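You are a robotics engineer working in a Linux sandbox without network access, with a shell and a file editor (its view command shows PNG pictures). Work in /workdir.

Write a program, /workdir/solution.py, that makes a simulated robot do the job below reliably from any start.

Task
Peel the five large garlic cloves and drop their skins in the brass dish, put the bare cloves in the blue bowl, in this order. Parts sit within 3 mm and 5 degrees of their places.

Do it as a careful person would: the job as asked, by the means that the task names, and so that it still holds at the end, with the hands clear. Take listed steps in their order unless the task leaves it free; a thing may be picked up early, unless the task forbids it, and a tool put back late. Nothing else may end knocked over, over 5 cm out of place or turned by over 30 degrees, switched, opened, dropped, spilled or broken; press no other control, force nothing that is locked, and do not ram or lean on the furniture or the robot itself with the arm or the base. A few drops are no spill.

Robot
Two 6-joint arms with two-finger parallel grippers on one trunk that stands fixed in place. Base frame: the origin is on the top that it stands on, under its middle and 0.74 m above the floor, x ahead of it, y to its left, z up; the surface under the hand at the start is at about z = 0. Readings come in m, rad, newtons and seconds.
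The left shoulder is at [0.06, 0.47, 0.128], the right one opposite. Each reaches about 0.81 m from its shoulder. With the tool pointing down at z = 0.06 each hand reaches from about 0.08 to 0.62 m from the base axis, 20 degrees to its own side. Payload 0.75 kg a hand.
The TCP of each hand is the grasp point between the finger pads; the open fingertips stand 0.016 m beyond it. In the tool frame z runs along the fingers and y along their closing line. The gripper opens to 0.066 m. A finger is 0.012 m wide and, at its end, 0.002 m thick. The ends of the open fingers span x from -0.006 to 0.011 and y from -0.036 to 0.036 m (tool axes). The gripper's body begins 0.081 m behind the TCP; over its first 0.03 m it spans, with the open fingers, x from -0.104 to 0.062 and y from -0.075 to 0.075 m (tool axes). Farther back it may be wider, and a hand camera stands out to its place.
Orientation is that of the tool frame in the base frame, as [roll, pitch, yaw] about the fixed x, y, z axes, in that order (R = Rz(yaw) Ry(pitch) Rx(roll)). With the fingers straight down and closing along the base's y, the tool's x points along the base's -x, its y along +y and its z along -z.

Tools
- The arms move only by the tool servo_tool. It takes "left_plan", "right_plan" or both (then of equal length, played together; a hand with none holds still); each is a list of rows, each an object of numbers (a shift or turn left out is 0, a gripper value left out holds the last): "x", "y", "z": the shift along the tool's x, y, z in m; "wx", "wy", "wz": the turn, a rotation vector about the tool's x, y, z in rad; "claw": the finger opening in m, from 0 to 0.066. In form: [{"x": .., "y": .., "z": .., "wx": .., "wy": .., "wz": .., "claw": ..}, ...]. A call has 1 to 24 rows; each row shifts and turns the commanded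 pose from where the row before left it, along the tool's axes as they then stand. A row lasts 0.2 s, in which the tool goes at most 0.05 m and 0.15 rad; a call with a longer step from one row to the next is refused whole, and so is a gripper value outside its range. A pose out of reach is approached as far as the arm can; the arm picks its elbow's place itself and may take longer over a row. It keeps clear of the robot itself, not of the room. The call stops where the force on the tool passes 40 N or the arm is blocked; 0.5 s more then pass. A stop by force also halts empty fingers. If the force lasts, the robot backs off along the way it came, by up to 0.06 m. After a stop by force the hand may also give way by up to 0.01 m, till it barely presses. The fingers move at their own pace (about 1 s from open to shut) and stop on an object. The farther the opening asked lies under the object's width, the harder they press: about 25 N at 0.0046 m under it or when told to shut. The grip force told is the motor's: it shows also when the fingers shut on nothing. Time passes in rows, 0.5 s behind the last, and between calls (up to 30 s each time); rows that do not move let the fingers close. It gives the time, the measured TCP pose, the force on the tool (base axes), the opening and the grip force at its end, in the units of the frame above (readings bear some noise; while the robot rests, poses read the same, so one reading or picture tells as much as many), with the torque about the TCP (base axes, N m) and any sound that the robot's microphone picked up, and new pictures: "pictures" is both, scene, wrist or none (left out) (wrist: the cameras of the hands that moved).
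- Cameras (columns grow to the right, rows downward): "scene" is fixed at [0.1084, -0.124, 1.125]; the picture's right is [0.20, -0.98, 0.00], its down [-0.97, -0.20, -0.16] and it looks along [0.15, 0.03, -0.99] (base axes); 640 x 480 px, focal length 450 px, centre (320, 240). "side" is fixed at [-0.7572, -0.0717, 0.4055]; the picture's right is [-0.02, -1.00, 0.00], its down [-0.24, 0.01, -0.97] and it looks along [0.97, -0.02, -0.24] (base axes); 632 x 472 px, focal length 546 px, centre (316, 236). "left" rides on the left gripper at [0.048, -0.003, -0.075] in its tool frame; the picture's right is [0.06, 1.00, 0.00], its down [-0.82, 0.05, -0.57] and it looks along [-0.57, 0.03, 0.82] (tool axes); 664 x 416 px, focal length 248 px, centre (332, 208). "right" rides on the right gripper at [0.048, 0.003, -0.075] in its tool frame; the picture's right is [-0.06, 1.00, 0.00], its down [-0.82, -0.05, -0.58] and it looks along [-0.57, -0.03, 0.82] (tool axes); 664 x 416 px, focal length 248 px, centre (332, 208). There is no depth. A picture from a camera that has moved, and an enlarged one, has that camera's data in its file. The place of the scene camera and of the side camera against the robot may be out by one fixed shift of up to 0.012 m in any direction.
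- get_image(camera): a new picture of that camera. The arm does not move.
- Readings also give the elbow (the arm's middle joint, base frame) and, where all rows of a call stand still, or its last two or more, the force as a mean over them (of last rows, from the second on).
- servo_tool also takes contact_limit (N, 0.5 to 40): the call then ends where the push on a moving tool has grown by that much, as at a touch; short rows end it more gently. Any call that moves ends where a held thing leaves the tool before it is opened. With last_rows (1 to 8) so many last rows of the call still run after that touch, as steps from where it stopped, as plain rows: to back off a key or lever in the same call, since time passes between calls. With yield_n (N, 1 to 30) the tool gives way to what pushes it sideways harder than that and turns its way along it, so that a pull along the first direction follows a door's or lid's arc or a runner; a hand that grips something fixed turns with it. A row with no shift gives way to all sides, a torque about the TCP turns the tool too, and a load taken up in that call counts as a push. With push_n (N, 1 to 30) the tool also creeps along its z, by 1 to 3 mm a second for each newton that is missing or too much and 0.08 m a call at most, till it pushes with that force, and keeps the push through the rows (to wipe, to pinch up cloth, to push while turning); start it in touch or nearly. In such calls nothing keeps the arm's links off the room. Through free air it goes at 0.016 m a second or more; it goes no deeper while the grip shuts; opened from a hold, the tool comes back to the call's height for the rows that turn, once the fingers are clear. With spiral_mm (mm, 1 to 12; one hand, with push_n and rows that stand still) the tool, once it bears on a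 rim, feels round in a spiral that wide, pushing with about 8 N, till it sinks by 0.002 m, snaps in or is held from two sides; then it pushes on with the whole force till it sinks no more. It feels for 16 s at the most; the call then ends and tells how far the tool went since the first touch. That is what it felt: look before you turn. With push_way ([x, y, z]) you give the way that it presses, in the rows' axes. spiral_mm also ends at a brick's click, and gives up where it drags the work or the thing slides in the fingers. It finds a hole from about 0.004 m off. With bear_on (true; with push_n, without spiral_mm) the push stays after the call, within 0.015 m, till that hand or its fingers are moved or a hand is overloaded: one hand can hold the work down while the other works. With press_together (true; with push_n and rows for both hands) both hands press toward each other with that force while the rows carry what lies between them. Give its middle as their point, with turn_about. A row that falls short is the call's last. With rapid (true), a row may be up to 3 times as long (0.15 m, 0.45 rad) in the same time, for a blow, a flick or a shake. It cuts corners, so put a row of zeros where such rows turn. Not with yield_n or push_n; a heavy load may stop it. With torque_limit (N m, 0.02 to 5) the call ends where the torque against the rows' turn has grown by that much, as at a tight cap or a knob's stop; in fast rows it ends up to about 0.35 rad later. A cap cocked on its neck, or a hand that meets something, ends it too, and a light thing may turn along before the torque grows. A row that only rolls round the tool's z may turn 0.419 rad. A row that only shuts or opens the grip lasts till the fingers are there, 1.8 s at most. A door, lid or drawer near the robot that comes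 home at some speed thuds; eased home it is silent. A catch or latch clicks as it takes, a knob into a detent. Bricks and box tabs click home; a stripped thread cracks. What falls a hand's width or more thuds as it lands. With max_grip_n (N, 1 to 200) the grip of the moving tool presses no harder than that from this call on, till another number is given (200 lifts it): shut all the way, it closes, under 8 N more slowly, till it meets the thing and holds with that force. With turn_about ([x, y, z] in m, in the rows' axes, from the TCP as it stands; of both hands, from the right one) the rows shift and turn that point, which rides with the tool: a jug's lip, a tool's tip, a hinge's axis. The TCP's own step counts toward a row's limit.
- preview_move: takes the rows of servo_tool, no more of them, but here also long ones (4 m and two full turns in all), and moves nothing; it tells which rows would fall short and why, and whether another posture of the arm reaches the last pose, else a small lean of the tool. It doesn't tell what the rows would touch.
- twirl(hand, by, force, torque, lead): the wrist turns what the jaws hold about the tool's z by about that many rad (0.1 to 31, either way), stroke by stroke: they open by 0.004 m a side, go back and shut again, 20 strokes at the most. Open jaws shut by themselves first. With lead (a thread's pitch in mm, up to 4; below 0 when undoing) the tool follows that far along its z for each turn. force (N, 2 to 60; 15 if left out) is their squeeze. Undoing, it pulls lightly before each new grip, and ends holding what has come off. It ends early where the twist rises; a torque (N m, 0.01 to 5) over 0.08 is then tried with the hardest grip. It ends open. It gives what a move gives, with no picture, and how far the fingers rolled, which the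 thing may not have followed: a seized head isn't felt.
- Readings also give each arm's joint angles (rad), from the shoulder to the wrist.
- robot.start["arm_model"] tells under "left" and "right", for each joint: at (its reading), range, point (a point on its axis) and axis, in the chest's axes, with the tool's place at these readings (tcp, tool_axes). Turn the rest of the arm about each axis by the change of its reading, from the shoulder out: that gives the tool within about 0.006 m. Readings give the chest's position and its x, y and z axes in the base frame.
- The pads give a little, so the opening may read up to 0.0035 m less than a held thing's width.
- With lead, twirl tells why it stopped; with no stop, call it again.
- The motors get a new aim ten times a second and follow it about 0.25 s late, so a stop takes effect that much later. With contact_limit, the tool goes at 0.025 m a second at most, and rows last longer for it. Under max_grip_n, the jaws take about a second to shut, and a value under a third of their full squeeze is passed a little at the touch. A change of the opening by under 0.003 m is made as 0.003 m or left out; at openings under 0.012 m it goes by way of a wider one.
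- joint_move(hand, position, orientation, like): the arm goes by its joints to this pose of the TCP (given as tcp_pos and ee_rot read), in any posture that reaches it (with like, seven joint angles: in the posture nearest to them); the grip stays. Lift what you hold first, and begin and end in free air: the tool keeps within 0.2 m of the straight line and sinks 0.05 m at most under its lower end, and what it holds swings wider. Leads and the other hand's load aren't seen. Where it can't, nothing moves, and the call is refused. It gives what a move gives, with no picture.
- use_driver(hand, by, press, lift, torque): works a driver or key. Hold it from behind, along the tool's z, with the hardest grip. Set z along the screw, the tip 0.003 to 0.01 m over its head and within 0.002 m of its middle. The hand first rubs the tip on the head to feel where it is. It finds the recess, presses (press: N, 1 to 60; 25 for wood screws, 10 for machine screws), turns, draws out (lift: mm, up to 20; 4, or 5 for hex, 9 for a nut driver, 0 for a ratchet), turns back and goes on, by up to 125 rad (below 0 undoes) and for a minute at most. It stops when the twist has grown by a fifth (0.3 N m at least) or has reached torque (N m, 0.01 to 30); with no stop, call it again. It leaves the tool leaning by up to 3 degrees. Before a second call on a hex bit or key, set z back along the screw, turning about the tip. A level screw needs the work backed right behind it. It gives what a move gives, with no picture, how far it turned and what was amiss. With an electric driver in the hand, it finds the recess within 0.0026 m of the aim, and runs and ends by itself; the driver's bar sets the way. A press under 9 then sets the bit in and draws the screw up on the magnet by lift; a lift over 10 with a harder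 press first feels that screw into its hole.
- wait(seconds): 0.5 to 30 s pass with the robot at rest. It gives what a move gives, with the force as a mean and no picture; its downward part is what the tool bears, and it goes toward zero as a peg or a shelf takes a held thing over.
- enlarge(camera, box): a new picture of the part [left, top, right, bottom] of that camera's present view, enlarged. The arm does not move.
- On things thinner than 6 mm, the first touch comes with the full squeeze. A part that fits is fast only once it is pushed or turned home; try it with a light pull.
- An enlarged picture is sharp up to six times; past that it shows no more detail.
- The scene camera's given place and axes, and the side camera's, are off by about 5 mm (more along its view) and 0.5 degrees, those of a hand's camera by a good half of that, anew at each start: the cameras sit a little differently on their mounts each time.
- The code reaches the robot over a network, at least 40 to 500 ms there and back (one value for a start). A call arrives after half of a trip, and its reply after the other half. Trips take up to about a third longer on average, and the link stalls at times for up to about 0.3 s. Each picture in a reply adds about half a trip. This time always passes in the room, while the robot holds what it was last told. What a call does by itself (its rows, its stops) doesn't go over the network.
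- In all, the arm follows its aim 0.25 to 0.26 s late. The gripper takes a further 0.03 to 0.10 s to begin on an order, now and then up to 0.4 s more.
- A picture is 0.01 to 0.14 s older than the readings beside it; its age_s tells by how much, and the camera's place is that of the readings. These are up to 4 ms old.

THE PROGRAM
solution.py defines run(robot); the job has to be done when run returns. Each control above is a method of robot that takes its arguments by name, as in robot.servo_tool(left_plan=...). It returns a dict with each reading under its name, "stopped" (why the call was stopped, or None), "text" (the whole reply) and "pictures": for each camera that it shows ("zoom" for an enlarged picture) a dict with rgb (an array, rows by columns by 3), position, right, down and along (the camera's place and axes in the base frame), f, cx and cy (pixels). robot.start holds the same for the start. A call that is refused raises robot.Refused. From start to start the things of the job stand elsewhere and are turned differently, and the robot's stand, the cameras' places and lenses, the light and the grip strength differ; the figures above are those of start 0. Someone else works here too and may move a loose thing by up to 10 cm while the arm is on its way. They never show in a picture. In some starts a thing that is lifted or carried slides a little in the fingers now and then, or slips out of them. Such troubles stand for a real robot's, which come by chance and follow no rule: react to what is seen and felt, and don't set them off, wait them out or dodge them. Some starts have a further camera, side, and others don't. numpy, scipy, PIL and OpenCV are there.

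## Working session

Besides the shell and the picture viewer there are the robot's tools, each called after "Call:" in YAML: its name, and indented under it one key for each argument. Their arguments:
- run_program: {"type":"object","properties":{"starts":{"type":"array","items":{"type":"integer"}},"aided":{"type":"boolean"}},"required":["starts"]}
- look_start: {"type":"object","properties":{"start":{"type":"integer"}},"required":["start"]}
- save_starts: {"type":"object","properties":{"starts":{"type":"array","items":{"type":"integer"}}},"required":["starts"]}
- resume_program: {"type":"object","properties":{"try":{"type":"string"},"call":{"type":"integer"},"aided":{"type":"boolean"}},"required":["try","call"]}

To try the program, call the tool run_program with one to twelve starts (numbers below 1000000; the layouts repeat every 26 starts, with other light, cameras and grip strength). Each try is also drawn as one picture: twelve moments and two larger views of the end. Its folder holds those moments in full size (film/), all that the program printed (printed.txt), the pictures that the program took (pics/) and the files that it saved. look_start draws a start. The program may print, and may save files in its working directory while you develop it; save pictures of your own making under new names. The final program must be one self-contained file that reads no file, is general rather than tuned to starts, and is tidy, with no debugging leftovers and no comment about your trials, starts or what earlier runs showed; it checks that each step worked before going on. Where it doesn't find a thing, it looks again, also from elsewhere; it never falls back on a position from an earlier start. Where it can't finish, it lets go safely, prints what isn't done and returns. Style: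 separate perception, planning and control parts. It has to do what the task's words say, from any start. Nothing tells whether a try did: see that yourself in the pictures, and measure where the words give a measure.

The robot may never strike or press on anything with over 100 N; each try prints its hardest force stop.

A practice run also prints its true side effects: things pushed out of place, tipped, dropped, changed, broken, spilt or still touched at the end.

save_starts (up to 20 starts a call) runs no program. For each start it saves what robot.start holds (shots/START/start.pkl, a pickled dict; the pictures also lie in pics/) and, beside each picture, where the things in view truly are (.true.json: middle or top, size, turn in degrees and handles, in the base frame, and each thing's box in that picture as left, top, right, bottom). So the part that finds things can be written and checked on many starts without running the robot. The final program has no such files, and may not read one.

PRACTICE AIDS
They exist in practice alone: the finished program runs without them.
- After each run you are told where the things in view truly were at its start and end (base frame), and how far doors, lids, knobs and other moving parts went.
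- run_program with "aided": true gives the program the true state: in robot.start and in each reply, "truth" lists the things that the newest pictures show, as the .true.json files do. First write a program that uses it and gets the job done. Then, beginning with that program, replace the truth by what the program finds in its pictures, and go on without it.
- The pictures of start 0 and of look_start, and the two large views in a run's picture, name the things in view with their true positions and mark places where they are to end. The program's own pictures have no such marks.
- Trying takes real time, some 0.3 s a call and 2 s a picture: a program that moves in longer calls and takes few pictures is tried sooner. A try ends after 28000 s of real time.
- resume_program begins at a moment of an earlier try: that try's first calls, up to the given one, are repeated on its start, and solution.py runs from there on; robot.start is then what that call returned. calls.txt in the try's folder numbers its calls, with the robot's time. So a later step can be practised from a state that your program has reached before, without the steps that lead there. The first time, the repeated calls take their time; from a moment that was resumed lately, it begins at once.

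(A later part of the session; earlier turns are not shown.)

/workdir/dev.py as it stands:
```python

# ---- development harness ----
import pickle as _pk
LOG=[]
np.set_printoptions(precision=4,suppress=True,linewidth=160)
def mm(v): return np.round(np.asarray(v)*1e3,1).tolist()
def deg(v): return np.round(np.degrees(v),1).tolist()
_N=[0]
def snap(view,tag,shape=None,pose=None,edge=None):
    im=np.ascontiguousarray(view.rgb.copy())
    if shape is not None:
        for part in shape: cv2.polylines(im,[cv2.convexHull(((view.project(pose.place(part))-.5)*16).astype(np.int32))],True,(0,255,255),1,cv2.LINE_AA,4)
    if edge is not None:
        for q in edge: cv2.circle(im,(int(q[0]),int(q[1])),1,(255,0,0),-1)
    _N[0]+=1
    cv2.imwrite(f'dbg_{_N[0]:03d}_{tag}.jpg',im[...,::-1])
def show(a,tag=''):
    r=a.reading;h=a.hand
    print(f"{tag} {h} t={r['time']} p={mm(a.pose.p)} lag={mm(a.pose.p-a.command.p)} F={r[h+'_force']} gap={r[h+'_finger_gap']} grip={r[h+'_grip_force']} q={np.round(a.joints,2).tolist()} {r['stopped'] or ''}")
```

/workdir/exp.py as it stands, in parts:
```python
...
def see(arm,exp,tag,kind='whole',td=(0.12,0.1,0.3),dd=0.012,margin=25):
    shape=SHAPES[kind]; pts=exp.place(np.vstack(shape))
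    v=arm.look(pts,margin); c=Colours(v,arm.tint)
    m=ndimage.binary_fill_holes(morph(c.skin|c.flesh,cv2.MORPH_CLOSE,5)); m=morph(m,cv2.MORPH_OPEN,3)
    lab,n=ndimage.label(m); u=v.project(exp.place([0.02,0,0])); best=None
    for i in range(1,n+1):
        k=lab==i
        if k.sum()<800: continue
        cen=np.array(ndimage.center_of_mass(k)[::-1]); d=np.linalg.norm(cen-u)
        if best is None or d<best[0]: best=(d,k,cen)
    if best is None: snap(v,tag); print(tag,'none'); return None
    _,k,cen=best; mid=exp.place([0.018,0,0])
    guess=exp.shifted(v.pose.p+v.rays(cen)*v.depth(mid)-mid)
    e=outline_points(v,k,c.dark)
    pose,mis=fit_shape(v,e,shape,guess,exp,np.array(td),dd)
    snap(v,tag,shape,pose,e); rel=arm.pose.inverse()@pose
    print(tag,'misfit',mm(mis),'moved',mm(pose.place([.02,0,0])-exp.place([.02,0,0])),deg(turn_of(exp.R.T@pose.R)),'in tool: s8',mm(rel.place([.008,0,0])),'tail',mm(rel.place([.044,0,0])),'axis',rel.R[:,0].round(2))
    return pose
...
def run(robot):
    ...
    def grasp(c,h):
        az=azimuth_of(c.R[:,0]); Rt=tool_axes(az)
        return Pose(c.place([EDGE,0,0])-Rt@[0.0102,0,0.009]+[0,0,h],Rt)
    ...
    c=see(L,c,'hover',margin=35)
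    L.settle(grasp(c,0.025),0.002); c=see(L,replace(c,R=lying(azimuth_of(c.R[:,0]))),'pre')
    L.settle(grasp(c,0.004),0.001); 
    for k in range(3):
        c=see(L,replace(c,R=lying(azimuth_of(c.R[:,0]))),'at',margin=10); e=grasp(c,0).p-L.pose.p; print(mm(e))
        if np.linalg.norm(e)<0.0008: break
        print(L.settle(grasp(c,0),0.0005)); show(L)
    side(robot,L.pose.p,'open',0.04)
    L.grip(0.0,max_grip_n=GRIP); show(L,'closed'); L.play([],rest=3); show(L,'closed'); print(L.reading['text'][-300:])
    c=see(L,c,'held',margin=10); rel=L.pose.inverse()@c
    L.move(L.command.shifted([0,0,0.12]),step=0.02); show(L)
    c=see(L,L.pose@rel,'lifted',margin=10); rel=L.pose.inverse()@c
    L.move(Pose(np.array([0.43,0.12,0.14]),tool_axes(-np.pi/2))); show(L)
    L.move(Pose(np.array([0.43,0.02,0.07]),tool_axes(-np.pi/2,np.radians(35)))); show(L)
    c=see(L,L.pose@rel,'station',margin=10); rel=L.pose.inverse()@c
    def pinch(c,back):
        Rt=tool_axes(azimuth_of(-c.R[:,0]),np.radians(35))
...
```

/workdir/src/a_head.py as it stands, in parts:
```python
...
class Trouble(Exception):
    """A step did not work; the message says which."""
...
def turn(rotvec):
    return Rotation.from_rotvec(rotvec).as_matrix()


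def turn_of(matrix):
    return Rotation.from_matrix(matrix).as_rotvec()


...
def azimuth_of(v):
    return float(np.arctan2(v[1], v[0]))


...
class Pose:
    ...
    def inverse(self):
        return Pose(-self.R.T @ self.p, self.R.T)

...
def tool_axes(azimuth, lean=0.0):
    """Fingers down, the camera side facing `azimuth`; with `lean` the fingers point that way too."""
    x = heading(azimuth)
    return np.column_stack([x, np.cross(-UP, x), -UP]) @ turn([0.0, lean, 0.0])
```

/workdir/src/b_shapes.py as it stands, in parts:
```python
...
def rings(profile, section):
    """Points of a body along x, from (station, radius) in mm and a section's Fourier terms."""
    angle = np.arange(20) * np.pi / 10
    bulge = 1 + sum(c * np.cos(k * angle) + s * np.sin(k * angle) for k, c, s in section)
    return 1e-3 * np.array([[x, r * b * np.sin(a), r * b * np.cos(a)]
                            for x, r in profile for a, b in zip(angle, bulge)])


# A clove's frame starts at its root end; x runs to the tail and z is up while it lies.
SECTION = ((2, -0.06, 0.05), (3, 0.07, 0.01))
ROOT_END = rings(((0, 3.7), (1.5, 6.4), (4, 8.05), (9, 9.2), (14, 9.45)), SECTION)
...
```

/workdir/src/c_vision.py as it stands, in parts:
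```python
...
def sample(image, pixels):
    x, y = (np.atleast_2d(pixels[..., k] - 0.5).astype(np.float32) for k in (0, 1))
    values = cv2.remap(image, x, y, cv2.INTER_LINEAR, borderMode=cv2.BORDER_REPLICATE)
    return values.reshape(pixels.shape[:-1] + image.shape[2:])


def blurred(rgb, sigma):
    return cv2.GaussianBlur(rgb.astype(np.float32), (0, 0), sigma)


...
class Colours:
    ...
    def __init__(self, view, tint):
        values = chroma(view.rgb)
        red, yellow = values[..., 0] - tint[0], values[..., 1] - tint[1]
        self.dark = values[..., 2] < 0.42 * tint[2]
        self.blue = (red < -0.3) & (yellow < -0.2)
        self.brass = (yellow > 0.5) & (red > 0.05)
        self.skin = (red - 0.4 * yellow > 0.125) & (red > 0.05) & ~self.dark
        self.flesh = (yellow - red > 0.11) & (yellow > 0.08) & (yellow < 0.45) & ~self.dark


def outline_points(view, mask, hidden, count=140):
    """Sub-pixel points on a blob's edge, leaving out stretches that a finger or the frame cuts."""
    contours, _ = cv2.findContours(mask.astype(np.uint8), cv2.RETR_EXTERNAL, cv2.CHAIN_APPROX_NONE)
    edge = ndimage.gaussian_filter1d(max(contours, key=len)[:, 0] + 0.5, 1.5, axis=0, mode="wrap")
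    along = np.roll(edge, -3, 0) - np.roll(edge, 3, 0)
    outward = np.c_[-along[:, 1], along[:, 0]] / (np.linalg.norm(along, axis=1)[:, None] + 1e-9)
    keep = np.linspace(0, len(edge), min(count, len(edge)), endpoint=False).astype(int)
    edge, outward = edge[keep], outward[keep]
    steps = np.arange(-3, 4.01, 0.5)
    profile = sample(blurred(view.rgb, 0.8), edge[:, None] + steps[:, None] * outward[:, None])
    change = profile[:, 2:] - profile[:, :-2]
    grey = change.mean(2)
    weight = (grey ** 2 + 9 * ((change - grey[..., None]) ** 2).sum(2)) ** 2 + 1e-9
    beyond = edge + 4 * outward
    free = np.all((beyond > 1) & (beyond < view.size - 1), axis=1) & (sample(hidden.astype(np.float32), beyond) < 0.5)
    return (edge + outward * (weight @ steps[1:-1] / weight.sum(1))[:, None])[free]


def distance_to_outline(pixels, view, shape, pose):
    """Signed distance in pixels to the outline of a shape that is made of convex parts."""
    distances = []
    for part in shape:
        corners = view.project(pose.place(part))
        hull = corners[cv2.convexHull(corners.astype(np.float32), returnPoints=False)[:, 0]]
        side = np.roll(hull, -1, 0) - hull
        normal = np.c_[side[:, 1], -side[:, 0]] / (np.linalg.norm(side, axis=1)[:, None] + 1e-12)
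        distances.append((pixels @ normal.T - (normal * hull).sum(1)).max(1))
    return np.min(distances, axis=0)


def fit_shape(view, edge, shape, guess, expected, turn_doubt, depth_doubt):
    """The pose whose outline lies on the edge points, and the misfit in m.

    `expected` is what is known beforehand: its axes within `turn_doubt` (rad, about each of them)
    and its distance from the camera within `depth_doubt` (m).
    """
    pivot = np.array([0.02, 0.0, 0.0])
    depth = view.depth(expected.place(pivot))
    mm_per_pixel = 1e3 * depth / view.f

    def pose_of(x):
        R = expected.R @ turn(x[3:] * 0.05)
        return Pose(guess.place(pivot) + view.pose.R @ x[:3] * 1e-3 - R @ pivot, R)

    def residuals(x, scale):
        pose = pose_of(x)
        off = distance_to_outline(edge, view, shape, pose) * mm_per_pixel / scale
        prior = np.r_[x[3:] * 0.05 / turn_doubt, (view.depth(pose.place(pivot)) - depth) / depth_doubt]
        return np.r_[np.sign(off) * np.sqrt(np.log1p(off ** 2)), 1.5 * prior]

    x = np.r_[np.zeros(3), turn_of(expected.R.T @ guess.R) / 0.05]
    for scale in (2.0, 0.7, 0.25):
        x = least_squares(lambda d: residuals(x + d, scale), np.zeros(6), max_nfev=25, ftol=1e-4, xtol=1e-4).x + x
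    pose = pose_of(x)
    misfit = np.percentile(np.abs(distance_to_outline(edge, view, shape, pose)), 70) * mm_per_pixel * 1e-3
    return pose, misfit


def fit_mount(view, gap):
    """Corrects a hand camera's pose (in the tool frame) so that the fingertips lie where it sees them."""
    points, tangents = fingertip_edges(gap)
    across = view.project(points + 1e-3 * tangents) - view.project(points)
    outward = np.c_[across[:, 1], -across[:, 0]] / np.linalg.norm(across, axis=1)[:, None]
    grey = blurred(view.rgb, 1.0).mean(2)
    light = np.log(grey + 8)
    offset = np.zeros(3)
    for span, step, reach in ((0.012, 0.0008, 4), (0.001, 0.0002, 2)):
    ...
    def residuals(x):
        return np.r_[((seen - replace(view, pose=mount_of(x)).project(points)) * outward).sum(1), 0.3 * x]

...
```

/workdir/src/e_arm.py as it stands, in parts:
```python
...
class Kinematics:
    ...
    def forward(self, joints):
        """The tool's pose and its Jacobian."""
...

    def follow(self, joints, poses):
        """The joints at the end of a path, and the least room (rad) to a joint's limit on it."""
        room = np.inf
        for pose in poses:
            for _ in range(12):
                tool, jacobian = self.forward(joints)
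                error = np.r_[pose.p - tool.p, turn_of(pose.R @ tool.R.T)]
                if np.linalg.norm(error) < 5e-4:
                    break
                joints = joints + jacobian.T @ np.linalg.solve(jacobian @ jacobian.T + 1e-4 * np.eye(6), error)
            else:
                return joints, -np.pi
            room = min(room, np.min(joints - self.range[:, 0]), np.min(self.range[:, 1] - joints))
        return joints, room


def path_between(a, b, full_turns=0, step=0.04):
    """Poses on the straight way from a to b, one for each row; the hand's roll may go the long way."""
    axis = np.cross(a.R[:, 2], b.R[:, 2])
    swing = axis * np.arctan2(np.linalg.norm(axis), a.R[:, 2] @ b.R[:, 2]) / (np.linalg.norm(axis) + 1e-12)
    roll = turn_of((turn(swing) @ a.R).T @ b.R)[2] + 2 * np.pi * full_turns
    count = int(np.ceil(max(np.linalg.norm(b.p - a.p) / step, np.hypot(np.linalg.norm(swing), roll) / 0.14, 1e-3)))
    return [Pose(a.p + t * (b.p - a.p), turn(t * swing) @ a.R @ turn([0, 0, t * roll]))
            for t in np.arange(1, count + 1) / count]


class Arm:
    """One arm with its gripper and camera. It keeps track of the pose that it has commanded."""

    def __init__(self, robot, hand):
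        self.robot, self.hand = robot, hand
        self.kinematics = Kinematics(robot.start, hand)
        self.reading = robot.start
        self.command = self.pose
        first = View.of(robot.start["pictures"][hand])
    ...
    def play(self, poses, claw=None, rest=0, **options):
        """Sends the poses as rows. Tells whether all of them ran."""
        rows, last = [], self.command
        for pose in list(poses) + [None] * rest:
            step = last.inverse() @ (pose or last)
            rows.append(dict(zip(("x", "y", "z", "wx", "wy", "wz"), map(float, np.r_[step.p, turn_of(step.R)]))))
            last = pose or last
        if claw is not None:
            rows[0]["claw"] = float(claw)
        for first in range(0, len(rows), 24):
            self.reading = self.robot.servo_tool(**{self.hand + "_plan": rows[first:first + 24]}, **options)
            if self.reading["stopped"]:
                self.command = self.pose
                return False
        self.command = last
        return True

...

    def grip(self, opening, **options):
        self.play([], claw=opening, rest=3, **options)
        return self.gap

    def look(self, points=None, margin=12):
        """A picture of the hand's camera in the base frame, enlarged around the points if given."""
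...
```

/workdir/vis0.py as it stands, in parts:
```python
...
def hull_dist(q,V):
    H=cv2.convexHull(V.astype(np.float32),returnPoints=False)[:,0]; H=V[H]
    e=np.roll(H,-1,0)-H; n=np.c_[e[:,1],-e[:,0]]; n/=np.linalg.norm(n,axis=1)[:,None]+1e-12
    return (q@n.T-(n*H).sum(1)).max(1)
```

View /workdir/w/a.png

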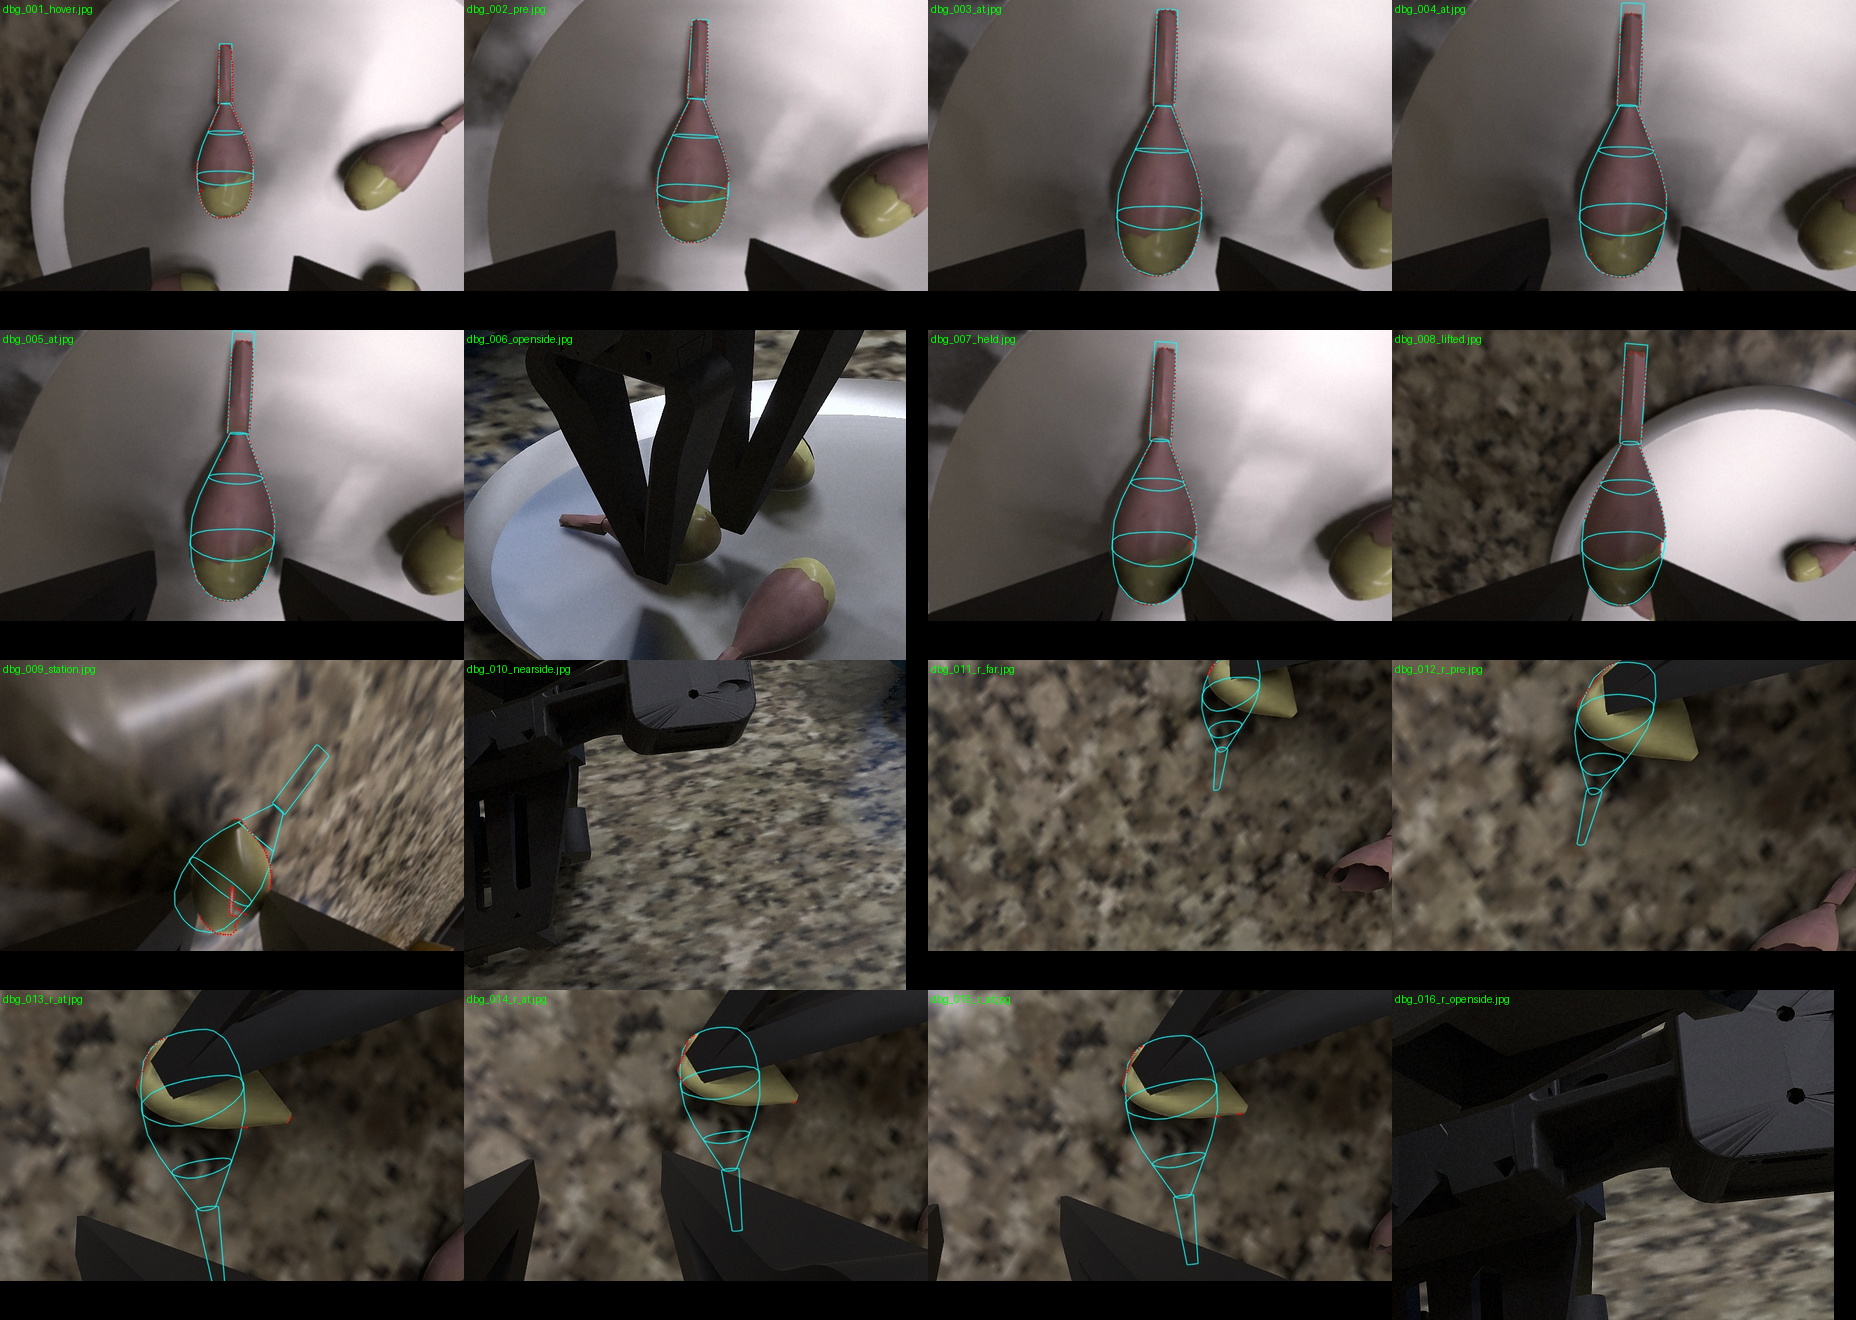

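```bash
cd /workdir; cat > fitshape2.py <<'EOF'
exec(''.join(open(f'src/{n}.py').read() for n in('a_head','b_shapes','c_vision')))
import pickle
from scipy.sparse import lil_matrix
from scipy.optimize._numdiff import approx_derivative,group_columns
obs,pics,cloves=pickle.load(open('w/obs.pkl','rb'))
S=np.array([0,1.5,4,8.5,13, 13,18.5,23.5,28, 33,36.4, 36.4,44,52.])
R0=np.array([3.7,6.4,8.05,9.2,9.3, 9.6,9.07,7.5,5.5, 3.16,1.5, 1.9,1.8,1.4]); n=len(S)
parts=[range(0,5),range(5,9),range(8,11),range(11,14)]
TH=np.arange(20)*np.pi/10
def model(x):
    R=x[:n];y=x[n:2*n];z=x[2*n:3*n]; f=x[3*n:3*n+4]; ft=x[3*n+4:3*n+10]; ds=x[3*n+10:]
    s=S.copy(); s[10:12]+=ds[0]; s[13]+=ds[1]
    g=lambda f:1+sum(f[2*k]*np.cos((k+2)*TH)+f[2*k+1]*np.sin((k+2)*TH) for k in range(len(f)//2))
    r=R[:,None]*np.array([g(f)]*11+[g(ft[:2]),g(ft[2:4]),g(ft[4:])])
    P=np.stack([s[:,None]+0*r, y[:,None]+r*np.sin(TH), z[:,None]+r*np.cos(TH)],-1)
    return (P@turn([0,np.radians(10.5)+ds[5]*0.01,0]).T+[-17.5+ds[2],0.3+ds[3],3.7+ds[4]])*1e-3
x0=np.r_[R0,0*S,0*S,-.06,.05,.07,.01,np.zeros(6),np.zeros(6)]
from vis0 import hull_dist
def dist(q,U): return np.min([hull_dist(q,U[list(p)].reshape(-1,2)) for p in parts],0)
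ns=len(x0);npi=len(pics);nc=len(cloves)
def silhouette(X,M,o):
    p,name,sh=pics[o[0]]; c,az=cloves[o[1]]; dp=X[ns+6*o[0]:ns+6*o[0]+6]; dc=X[ns+6*npi+3*o[1]:][:3]
    a=az+dc[2]*0.01; Rz=np.array([[np.cos(a),-np.sin(a),0],[np.sin(a),np.cos(a),0],[0,0,1]])
    W=M@Rz.T+c+np.r_[dc[:2]*1e-3,0]; C=np.array([p['right'],p['down'],p['along']]).T
    piv=(cloves[o[1]//5*5][0]-p['position'])@C
    V=((W-p['position'])@C-piv)@turn(dp[3:]*0.01).T+piv+sh+dp[:3]*1e-3
    return V[...,:2]/V[...,2:]*p['f']+[p['cx'],p['cy']], V[5,0,2]/p['f']*1e3
pw=np.concatenate([[0.01,0.01,0.05,.5,.5,.5] if nm!='left' else [0.01,0.01,0.03,0.03,0.03,0.03] for p,nm,s in pics]+[[0.7,0.7,0.5]]*nc)
wsv=np.r_[[.3]*n,[1.5]*(2*n),[3]*10,[.3]*6]
ow=[1.0 if pics[o[0]][1]=='left' else 0.5 for o in obs]
def res(X,ws):
    M=model(X[:ns]); out=[]
    for o in obs:
        U,k=silhouette(X,M,o); out.append(dist(o[2],U)*k)
    return np.concatenate(out+[(X[:ns]-x0)*ws*wsv,X[ns:]*pw])
N=sum(len(o[2]) for o in obs); nx=ns+6*npi+3*nc; OW=np.concatenate([[w]*len(o[2]) for w,o in zip(ow,obs)])
J=lil_matrix((N+nx,nx),dtype=int); k=0
for o in obs:
    m=len(o[2]); J[k:k+m,:ns]=1; J[k:k+m,ns+6*o[0]:ns+6*o[0]+6]=1; J[k:k+m,ns+6*npi+3*o[1]:ns+6*npi+3*o[1]+3]=1; k+=m
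for i in range(nx): J[N+i,i]=1
X=np.r_[x0,np.zeros(nx-ns)]; J=J.tocsr(); G=group_columns(J)
for it,(ws,fs) in enumerate([(300,5),(300,3),(300,2),(300,1),(100,1),(30,.5),(3,.5),(1,.3)]+[(1,.25)]*14):
    r=res(X,ws); A=approx_derivative(lambda x:res(x,ws),X,method='2-point',abs_step=np.r_[np.full(3*n,.02),np.full(10,.002),np.full(nx-3*n-10,.02)],sparsity=(J,G),f0=r)
    w=np.ones(len(r)); w[:N]=OW/(1+(r[:N]/fs)**2)
    Hs=(A.T@A.multiply(w[:,None])).toarray(); d=np.linalg.solve(Hs+1e-3*np.eye(nx),A.T@(w*r))
    cost=lambda r:(OW*fs**2*np.log1p((r[:N]/fs)**2)).sum()+(r[N:]**2).sum()
    for t in (1.5,1,.5,.2,.05):
        if cost(res(X-t*d,ws))<cost(r): X=X-t*d; break
print(np.median(abs(r[:N][OW==1])),np.percentile(abs(r[:N][OW==1]),90))
np.set_printoptions(precision=2,suppress=True,linewidth=150)
print(np.c_[S,X[:n],X[n:2*n],X[2*n:3*n]],np.round(X[3*n:ns],3).tolist(),sep='\n'); print(model(X[:ns])[...,2].min(1)*1e3)
EOF
time python3 fitshape2.py
```

```text
0.0697785944617714 0.2811803901913095
[[ 0.    3.45  0.36  0.94]
 [ 1.5   6.14 -0.03 -0.09]
 [ 4.    7.9  -0.09 -0.12]
 [ 8.5   9.1  -0.05 -0.11]
 [13.    9.44  0.29 -0.01]
 [13.    9.41  0.36  0.06]
 [18.5   9.08 -0.03  0.06]
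 [23.5   7.56 -0.15 -0.12]
 [28.    5.47 -0.23 -0.13]
 [33.    2.68  0.01  0.06]
 [36.4   1.46 -0.34 -0.2 ]
 [36.4   2.29 -0.14  0.06]
 [44.    1.71 -0.14 -0.25]
 [52.    1.47 -0.07 -0.17]]
[-0.054, 0.055, 0.061, 0.005, 0.11, 0.163, -0.407, 0.054, -0.223, -0.051, -0.207, -0.115, -0.456, -0.152, 2.311, 1.359]
[ 3.88  0.19 -1.89 -3.81 -4.9  -4.81 -5.59 -5.4  -4.44 -2.75 -2.56 -3.53 -4.09 -5.47]
real	1m10.027s
user	1m9.611s
sys	0m0.306s
```

```bash
cd /workdir; python3 - <<'EOF'
import re
s=open('src/b_shapes.py').read()
a=s.index('SECTION ='); b=s.index('TIP_Z =')
s=s[:a]+'''SECTION = ((2, -0.055, 0.055), (3, 0.06, 0.005))
ROOT_END = rings(((-0.1, 3.5), (1.5, 6.15), (4, 7.9), (8.5, 9.1), (13, 9.4)), SECTION)
FLESH_TIP = rings(((13, 9.3), (18.5, 8.6), (23.5, 7.0), (28, 4.9), (35.5, 1.0)), SECTION)
SKIN_BELLY = rings(((13, 9.45), (18.5, 9.08), (23.5, 7.56), (28, 5.47)), SECTION)
SKIN_NECK = rings(((28, 5.47), (33, 2.7), (36.2, 1.46)), SECTION)
TAIL = np.vstack([rings(((36.2, 2.25),), ((2, 0.11, 0.16),)), rings(((44, 1.7),), ((2, -0.4, 0.05),)),
                  rings(((51.9, 1.47),), ((2, -0.22, -0.05),))])
SHAPES = {"whole": (ROOT_END, SKIN_BELLY, SKIN_NECK, TAIL),
          "bare": (ROOT_END, FLESH_TIP),
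          "skin": (SKIN_BELLY, SKIN_NECK, TAIL)}
LYING_DROOP = np.radians(11.3)

'''+s[b:]
open('src/b_shapes.py','w').write(s)
s=open('src/c_vision.py').read()
a=s.index('def outline_points'); b=s.index('def distance_to_outline')
s=s[:a]+'''def outline_points(view, mask, dark, count=150):
    """Sub-pixel points on a blob's edge, denser where it bends, and which may be a finger's edge."""
    contours, _ = cv2.findContours(mask.astype(np.uint8), cv2.RETR_EXTERNAL, cv2.CHAIN_APPROX_NONE)
    edge = ndimage.gaussian_filter1d(max(contours, key=len)[:, 0] + 0.5, 1.5, axis=0, mode="wrap")
    along = ndimage.gaussian_filter1d(edge, 3.0, axis=0, order=1, mode="wrap")
    outward = np.c_[-along[:, 1], along[:, 0]] / (np.linalg.norm(along, axis=1)[:, None] + 1e-9)
    share = np.cumsum(np.linalg.norm(outward - np.roll(outward, 1, 0), axis=1) + 25 / len(edge))
    keep = np.unique(np.searchsorted(share, np.linspace(0, share[-1], count, endpoint=False)))
    edge, outward = edge[keep], outward[keep]
    steps = np.arange(-3, 4.01, 0.5)
    profile = sample(blurred(view.rgb, 0.8), edge[:, None] + steps[:, None] * outward[:, None])
    change = profile[:, 2:] - profile[:, :-2]
    grey = change.mean(2)
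    weight = (grey ** 2 + 9 * ((change - grey[..., None]) ** 2).sum(2)) ** 2 + 1e-9
    beyond = edge + 4 * outward
    inside = np.all((beyond > 1) & (beyond < view.size - 1), axis=1)
    edge = edge + outward * (weight @ steps[1:-1] / weight.sum(1))[:, None]
    return edge[inside], sample(dark.astype(np.float32), beyond)[inside] > 0.5


'''+s[b:]
s=s.replace("def fit_shape(view, edge, shape,","def fit_shape(view, edge, doubtful, shape,")
s=s.replace("def residuals(x, scale):","def residuals(x, used, scale):").replace("off = distance_to_outline(edge, view, shape, pose) * mm_per_pixel / scale","off = distance_to_outline(edge[used], view, shape, pose) * mm_per_pixel / scale")
a=s.index('    for scale in (2.0'); b=s.index('def fit_mount')
s=s[:a]+'''    used = ~doubtful if np.mean(doubtful) < 0.6 else np.ones_like(doubtful)
    for scale in (2.0, 0.7, 0.3):
        x = x + least_squares(lambda d: residuals(x + d, used, scale), np.zeros(6), max_nfev=25, ftol=1e-4).x
        off = distance_to_outline(edge, view, shape, pose_of(x)) * mm_per_pixel
        used = ~doubtful | (off > -0.6)
    return pose_of(x), 1e-3 * np.percentile(np.abs(off[used]), 75)


'''+s[b:]
s=s.replace('''        self.dark = values[..., 2] < 0.42 * tint[2]
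''','''        self.dark = values[..., 2] < 0.5 * tint[2]
        lit = values[..., 2] > 0.25 * tint[2]
''').replace("& ~self.dark","& lit")
open('src/c_vision.py','w').write(s)

s=open('src/e_arm.py').read()
a=s.index('    def follow'); b=s.index('def path_between')
s=s[:a]+'''    def follow(self, joints, poses):
        """The joints at the end of a path, heedless of their limits; None if it leads out of reach."""
        for pose in poses:
            for _ in range(15):
                tool, jacobian = self.forward(joints)
                error = np.r_[pose.p - tool.p, turn_of(pose.R @ tool.R.T)]
                if np.linalg.norm(error) < 5e-4:
                    break
                joints = joints + jacobian.T @ np.linalg.solve(jacobian @ jacobian.T + 1e-5 * np.eye(6), error)
            else:
                return None
        return joints

    def excess(self, joints, margin=0.05):
        """How far each joint is beyond its limits."""
        return joints - np.clip(joints, self.range[:, 0] + margin, self.range[:, 1] - margin)

    def unrolled(self, pose, joints):
        """The pose, rolled back as far as the last joint's limit demands."""
        sense = np.sign(self.axes[-1] @ self.tool.R[:, 2])
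        return Pose(pose.p, pose.R @ turn([0, 0, -sense * self.excess(joints)[-1]]))


'''+s[b:]
s=s.replace('''def path_between(a, b, full_turns=0, step=0.04):
    """Poses on the straight way from a to b, one for each row; the hand's roll may go the long way."""''','''def path_between(a, b, step=0.04, full_turns=0):
    """Poses on the straight way from a to b, one for each row; the hand's roll may go the long way."""''')
a=s.index('        self.command = last\n'); b=s.index('    def grip')
s=s[:a]+'''        lag = self.pose.inverse() @ last
        followed = np.linalg.norm(lag.p) < 0.03 and np.linalg.norm(turn_of(lag.R)) < 0.12
        self.command = last if followed else self.pose
        return followed

    def route(self, target, step=0.04, spin=True):
        """The path to a pose, rolling the way round that the wrist allows."""
        options = []
        for turns in (0, 1, -1) if spin else (0,):
            joints = self.kinematics.follow(self.joints, path_between(self.command, target, 0.08, turns))
            if joints is not None and np.abs(self.kinematics.excess(joints)[:-1]).max() < 0.03:
                options.append((abs(self.kinematics.excess(joints)[-1]), turns, joints))
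                if options[-1][0] < 0.06:
                    break
        if not options:
            raise Trouble(f"a pose is out of the {self.hand} arm's reach")
        _, turns, joints = min(options, key=lambda option: option[0])
        wanted = path_between(self.command, target, step, turns)
        end = self.kinematics.unrolled(target, joints)
        return min((path_between(self.command, end, step, k) for k in (0, 1, -1)),
                   key=lambda path: np.linalg.norm(path[len(path) // 2].R - wanted[len(wanted) // 2].R) + 0.01 * abs(len(path) - len(wanted)))

    def move(self, target, step=0.04, **options):
        return self.play(self.route(target, step), **options)

    def allowed(self, target):
        """A near pose with its roll cut to what the wrist can do from here."""
        joints = self.kinematics.follow(self.joints, [target])
        return target if joints is None else self.kinematics.unrolled(target, joints)

    def nudge(self, target):
        """Shifts the command by what the reading lacks to the target."""
        now = self.pose
        aim = Pose(self.command.p + target.p - now.p, target.R @ now.R.T @ self.command.R)
        return self.play(self.route(aim, step=0.012, spin=False))

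    def settle(self, target, within=0.0006, tries=7):
        """Brings the reading onto the target, against the joints' sag and friction."""
        target = self.allowed(target)
        for _ in range(tries):
            if np.linalg.norm(target.p - self.pose.p) < within and np.linalg.norm(turn_of(target.R @ self.pose.R.T)) < 0.03:
                return True
            if np.linalg.norm(self.command.p - self.pose.p) > 0.016 or not self.nudge(target):
                return False
        return np.linalg.norm(target.p - self.pose.p) < 3 * within

'''+s[b:]
open('src/e_arm.py','w').write(s)
s=open('exp.py').read()
s=s.replace("e=outline_points(v,k,c.dark)","e,db=outline_points(v,k,c.dark)").replace("fit_shape(v,e,shape","fit_shape(v,e,db,shape")
s=s.replace("v=arm.look(pts,margin); c=","v=arm.look(pts,margin); LOG.append((tag,v.rgb,v.pose.p,v.pose.R,v.f,v.centre,arm.tint,exp.p,exp.R,arm.pose.p,arm.pose.R)); _pk.dump(LOG,open('log.pkl','wb')); c=")
s=s.replace("az=azimuth_of(c.R[:,0]); Rt=tool_axes(az)","az=azimuth_of(c.R[:,0]); Rt=tool_axes(az)").replace("; print(L.reading['text'][-300:])","")
open('exp.py','w').write(s)
EOF
cat src/a_head.py src/b_shapes.py src/c_vision.py src/e_arm.py dev.py exp.py > solution.py
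python3 - <<'EOF'
exec(open('solution.py').read())
st=_pk.load(open('shots/2/start.pkl','rb'))
class Rb: start=st
for h,sg in (('left',1),('right',-1)):
    a=Arm(Rb,h)
    for x in (0.38,0.43,0.48):
        for lean in (25,35,45):
            t=Pose(np.array([x,0.02*sg,0.07]),tool_axes(-sg*np.pi/2,np.radians(lean)))
            p=a.route(t); print(h,x,lean,len(p),a.kinematics.follow(a.joints,p).round(2),deg(turn_of(p[-1].R.T@t.R)))
EOF
```

```text
left 0.38 25 13 [0.85 0.54 1.39 0.36 0.91 2.24] [0.0, 0.0, 0.0]
left 0.38 35 13 [0.81 0.49 1.53 0.62 0.75 2.  ] [0.0, 0.0, 0.0]
left 0.38 45 13 [0.77 0.47 1.65 0.98 0.66 1.65] [0.0, 0.0, -0.0]
left 0.43 25 13 [0.78 0.66 1.18 0.36 1.02 2.2 ] [0.0, 0.0, 0.0]
left 0.43 35 13 [0.74 0.6  1.33 0.6  0.86 1.99] [0.0, 0.0, 0.0]
left 0.43 45 13 [0.7  0.58 1.46 0.91 0.76 1.69] [0.0, 0.0, -0.0]
left 0.48 25 13 [0.72 0.82 0.89 0.35 1.17 2.19] [0.0, 0.0, 0.0]
left 0.48 35 13 [0.67 0.74 1.08 0.57 0.99 2.  ] [0.0, 0.0, 0.0]
left 0.48 45 13 [0.63 0.71 1.22 0.84 0.87 1.76] [0.0, 0.0, -0.0]
right 0.38 25 12 [0.85 0.54 1.39 0.36 0.91 2.24] [-0.0, 0.0, -0.0]
right 0.38 35 12 [0.81 0.49 1.53 0.62 0.75 2.  ] [-0.0, 0.0, -0.0]
right 0.38 45 13 [0.77 0.47 1.65 0.98 0.66 1.65] [-0.0, 0.0, -0.0]
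right 0.43 25 12 [0.78 0.66 1.18 0.36 1.02 2.2 ] [-0.0, 0.0, -0.0]
right 0.43 35 12 [0.74 0.6  1.33 0.6  0.86 1.99] [-0.0, 0.0, -0.0]
right 0.43 45 13 [0.7  0.58 1.46 0.91 0.76 1.69] [-0.0, 0.0, -0.0]
right 0.48 25 12 [0.72 0.82 0.89 0.35 1.17 2.19] [-0.0, 0.0, -0.0]
right 0.48 35 12 [0.67 0.74 1.08 0.57 0.99 2.  ] [-0.0, 0.0, -0.0]
right 0.48 45 13 [0.63 0.71 1.22 0.84 0.87 1.76] [-0.0, 0.0, -0.0]
```

```bash
cd /workdir; python3 - <<'EOF'
s=open('src/e_arm.py').read()
a=s.index('    def unrolled'); b=s.index('class Arm')
s=s[:a]+'''    def overroll(self, joints):
        """How far the tool is rolled about its z beyond what the last joint allows."""
        return np.sign(self.axes[-1] @ self.tool.R[:, 2]) * self.excess(joints)[-1]


def rolled(pose, angle):
    return Pose(pose.p, pose.R @ turn([0, 0, angle]))


def path_between(a, b, step=0.04, more_roll=0.0):
    """Poses on the straight way from a to b, one for each row, with some more roll about the tool's z."""
    axis = np.cross(a.R[:, 2], b.R[:, 2])
    swing = axis * np.arctan2(np.linalg.norm(axis), a.R[:, 2] @ b.R[:, 2]) / (np.linalg.norm(axis) + 1e-12)
    roll = turn_of((turn(swing) @ a.R).T @ b.R)[2] + more_roll
    count = int(np.ceil(max(np.linalg.norm(b.p - a.p) / step, np.hypot(np.linalg.norm(swing), roll) / 0.14, 1e-3)))
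    return [rolled(Pose(a.p + t * (b.p - a.p), turn(t * swing) @ a.R), t * roll) for t in np.arange(1, count + 1) / count]


'''+s[b:]
a=s.index('    def route'); b=s.index('    def move')
s=s[:a]+'''    def route(self, target, step=0.04, spin=True):
        """The path to a pose, rolling the way round that the wrist allows, and no farther than it allows."""
        options = []
        for more in (0, 2 * np.pi, -2 * np.pi) if spin else (0,):
            joints = self.kinematics.follow(self.joints, path_between(self.command, target, 0.08, more))
            if joints is not None and np.abs(self.kinematics.excess(joints)[:-1]).max() < 0.03:
                options.append((self.kinematics.overroll(joints), more))
                if abs(options[-1][0]) < 0.06:
                    break
        if not options:
            raise Trouble(f"a pose is out of the {self.hand} arm's reach")
        over, more = min(options, key=lambda option: abs(option[0]))
        return path_between(self.command, target, step, more - over)

'''+s[b:]
s=s.replace("self.kinematics.unrolled(target, joints)","rolled(target, -self.kinematics.overroll(joints))")
open('src/e_arm.py','w').write(s)
EOF
cat src/a_head.py src/b_shapes.py src/c_vision.py src/e_arm.py dev.py exp.py > solution.py
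```

```text
(no output)
```

Call:
run_program:
  starts: [2]
  aided: true

```text
start 2: the program ran to its end; ended at 53 s after 70 calls; force stops 0; side effects: large clove is still touched; large clove skin is still touched; picture: runs/008_start2/film.png
truly, at the start (base frame, m): large clove skin middle [0.133, 0.187, 0.01], turned -111.0 degrees; large clove skin middle [0.182, 0.124, 0.01], turned -26.0 degrees; large clove skin middle [0.249, 0.152, 0.01], turned 26.0 degrees; large clove skin middle [0.249, 0.23, 0.01], turned 114.0 degrees; large clove skin middle [0.176, 0.25, 0.01], turned -178.0 degrees; large garlic clove middle [0.148, 0.182, 0.012], turned -111.0 degrees; large garlic clove middle [0.187, 0.139, 0.012], turned -26.0 degrees; large garlic clove middle [0.241, 0.165, 0.012], turned 26.0 degrees; large garlic clove middle [0.236, 0.222, 0.012], turned 114.0 degrees; large garlic clove middle [0.177, 0.235, 0.012], turned -178.0 degrees; brass dish middle [0.12, -0.24, 0.021], turned -90.0 degrees; steel plate middle [0.198, 0.189, 0.007], turned -93.0 degrees
truly, at the end (base frame, m): large clove skin middle [0.133, 0.187, 0.01], turned -111.0 degrees; large clove skin middle [0.182, 0.124, 0.01], turned -26.0 degrees; large clove skin middle [0.43, -0.059, 0.097], turned 28.0 degrees; large clove skin middle [0.249, 0.23, 0.01], turned 114.0 degrees; large clove skin middle [0.176, 0.25, 0.01], turned -178.0 degrees; large garlic clove middle [0.148, 0.182, 0.012], turned -111.0 degrees; large garlic clove middle [0.187, 0.139, 0.012], turned -26.0 degrees; large garlic clove middle [0.43, -0.002, 0.07], turned 20.0 degrees; large garlic clove middle [0.236, 0.222, 0.012], turned 114.0 degrees; large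 garlic clove middle [0.177, 0.235, 0.012], turned -178.0 degrees; peeling bowl middle [0.24, -0.05, 0.04], turned -90.0 degrees; steel plate middle [0.198, 0.189, 0.007], turned -93.0 degrees; brass dish middle [0.12, -0.24, 0.021], turned -90.0 degrees
.57, 0.92, 2.03] 
     left t=44.6 p=[426.2, 14.8, 71.6] lag=[-3.8, -5.2, 1.6] F=[-0.1, -1.9, 3.1] gap=0.017 grip=10.6 q=[0.75, 0.61, 1.31, 0.59, 0.87, 2.0] 
pull right t=45.6 p=[432.7, -47.6, 103.3] lag=[0.8, -1.7, -15.7] F=[9.1, 7.9, -0.9] gap=0.0027 grip=27.8 q=[0.69, 0.51, 1.38, 0.57, 0.92, 2.01] 
     left t=45.6 p=[431.5, 19.3, 71.2] lag=[1.5, -0.7, 1.2] F=[0.0, 0.2, 2.6] gap=0.017 grip=10.6 q=[0.74, 0.61, 1.31, 0.59, 0.87, 2.0] 
pull right t=46.6 p=[432.9, -50.5, 106.4] lag=[1.1, 0.1, -14.4] F=[8.3, 8.3, -1.8] gap=0.0027 grip=28.0 q=[0.69, 0.5, 1.38, 0.57, 0.93, 2.0] 
     left t=46.6 p=[431.5, 19.3, 71.2] lag=[1.5, -0.7, 1.2] F=[-0.6, -0.3, 2.4] gap=0.017 grip=10.4 q=[0.74, 0.61, 1.31, 0.59, 0.87, 2.0] 
pull right t=47.5 p=[431.7, -56.0, 107.4] lag=[0.0, -0.7, -15.2] F=[9.1, 7.6, -0.6] gap=0.0027 grip=28.0 q=[0.68, 0.48, 1.4, 0.58, 0.93, 1.99] 
     left t=47.5 p=[431.5, 19.3, 71.2] lag=[1.5, -0.7, 1.2] F=[0.0, -0.6, 2.8] gap=0.017 grip=10.2 q=[0.74, 0.61, 1.31, 0.59, 0.87, 2.0] 
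pull right t=48.5 p=[433.2, -60.9, 108.7] lag=[1.6, -1.0, -15.7] F=[8.6, 7.6, -2.2] gap=0.0027 grip=28.2 q=[0.67, 0.48, 1.42, 0.58, 0.93, 1.98] 
     left t=48.5 p=[431.5, 19.3, 71.2] lag=[1.5, -0.7, 1.2] F=[1.2, -0.4, 2.2] gap=0.017 grip=10.3 q=[0.74, 0.61, 1.31, 0.59, 0.87, 2.0] 
pull right t=49.5 p=[433.1, -64.9, 112.1] lag=[1.7, -0.3, -14.1] F=[8.8, 7.4, -1.9] gap=0.0027 grip=28.3 q=[0.66, 0.46, 1.42, 0.58, 0.93, 1.98] 
     left t=49.5 p=[431.5, 19.3, 71.2] lag=[1.5, -0.7, 1.2] F=[0.5, -0.9, 2.2] gap=0.017 grip=10.2 q=[0.74, 0.61, 1.31, 0.59, 0.87, 2.0] 
pull right t=50.5 p=[432.7, -69.2, 113.6] lag=[1.4, 0.1, -14.3] F=[7.6, 7.1, -1.8] gap=0.0027 grip=28.0 q=[0.66, 0.45, 1.44, 0.59, 0.94, 1.97] 
     left t=50.5 p=[431.5, 19.3, 71.2] lag=[1.5, -0.7, 1.2] F=[0.6, -1.3, 3.0] gap=0.017 grip=10.4 q=[0.74, 0.61, 1.31, 0.59, 0.87, 2.0] 
pull right t=51.5 p=[432.3, -74.2, 115.6] lag=[1.1, -0.3, -14.1] F=[9.2, 6.6, -1.6] gap=0.0027 grip=27.9 q=[0.65, 0.44, 1.45, 0.59, 0.94, 1.96] 
     left t=51.5 p=[431.5, 19.3, 71.2] lag=[1.5, -0.7, 1.2] F=[1.1, -0.4, 2.4] gap=0.017 grip=9.9 q=[0.74, 0.61, 1.31, 0.59, 0.87, 2.0] 
pull right t=52.5 p=[432.6, -79.0, 118.6] lag=[1.6, -0.4, -12.9] F=[9.1, 7.3, -1.3] gap=0.0027 grip=28.0 q=[0.64, 0.43, 1.46, 0.59, 0.94, 1.95] 
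     left t=52.5 p=[431.5, 19.3, 71.2] lag=[1.5, -0.7, 1.2] F=[0.7, -0.6, 2.5] gap=0.017 grip=10.4 q=[0.74, 0.61, 1.31, 0.59, 0.87, 2.0] 
  truth [('clove ', [430.0, -59.0, 97.0], 65), ('garlic', [430.0, -2.0, 70.0], 66)]
```

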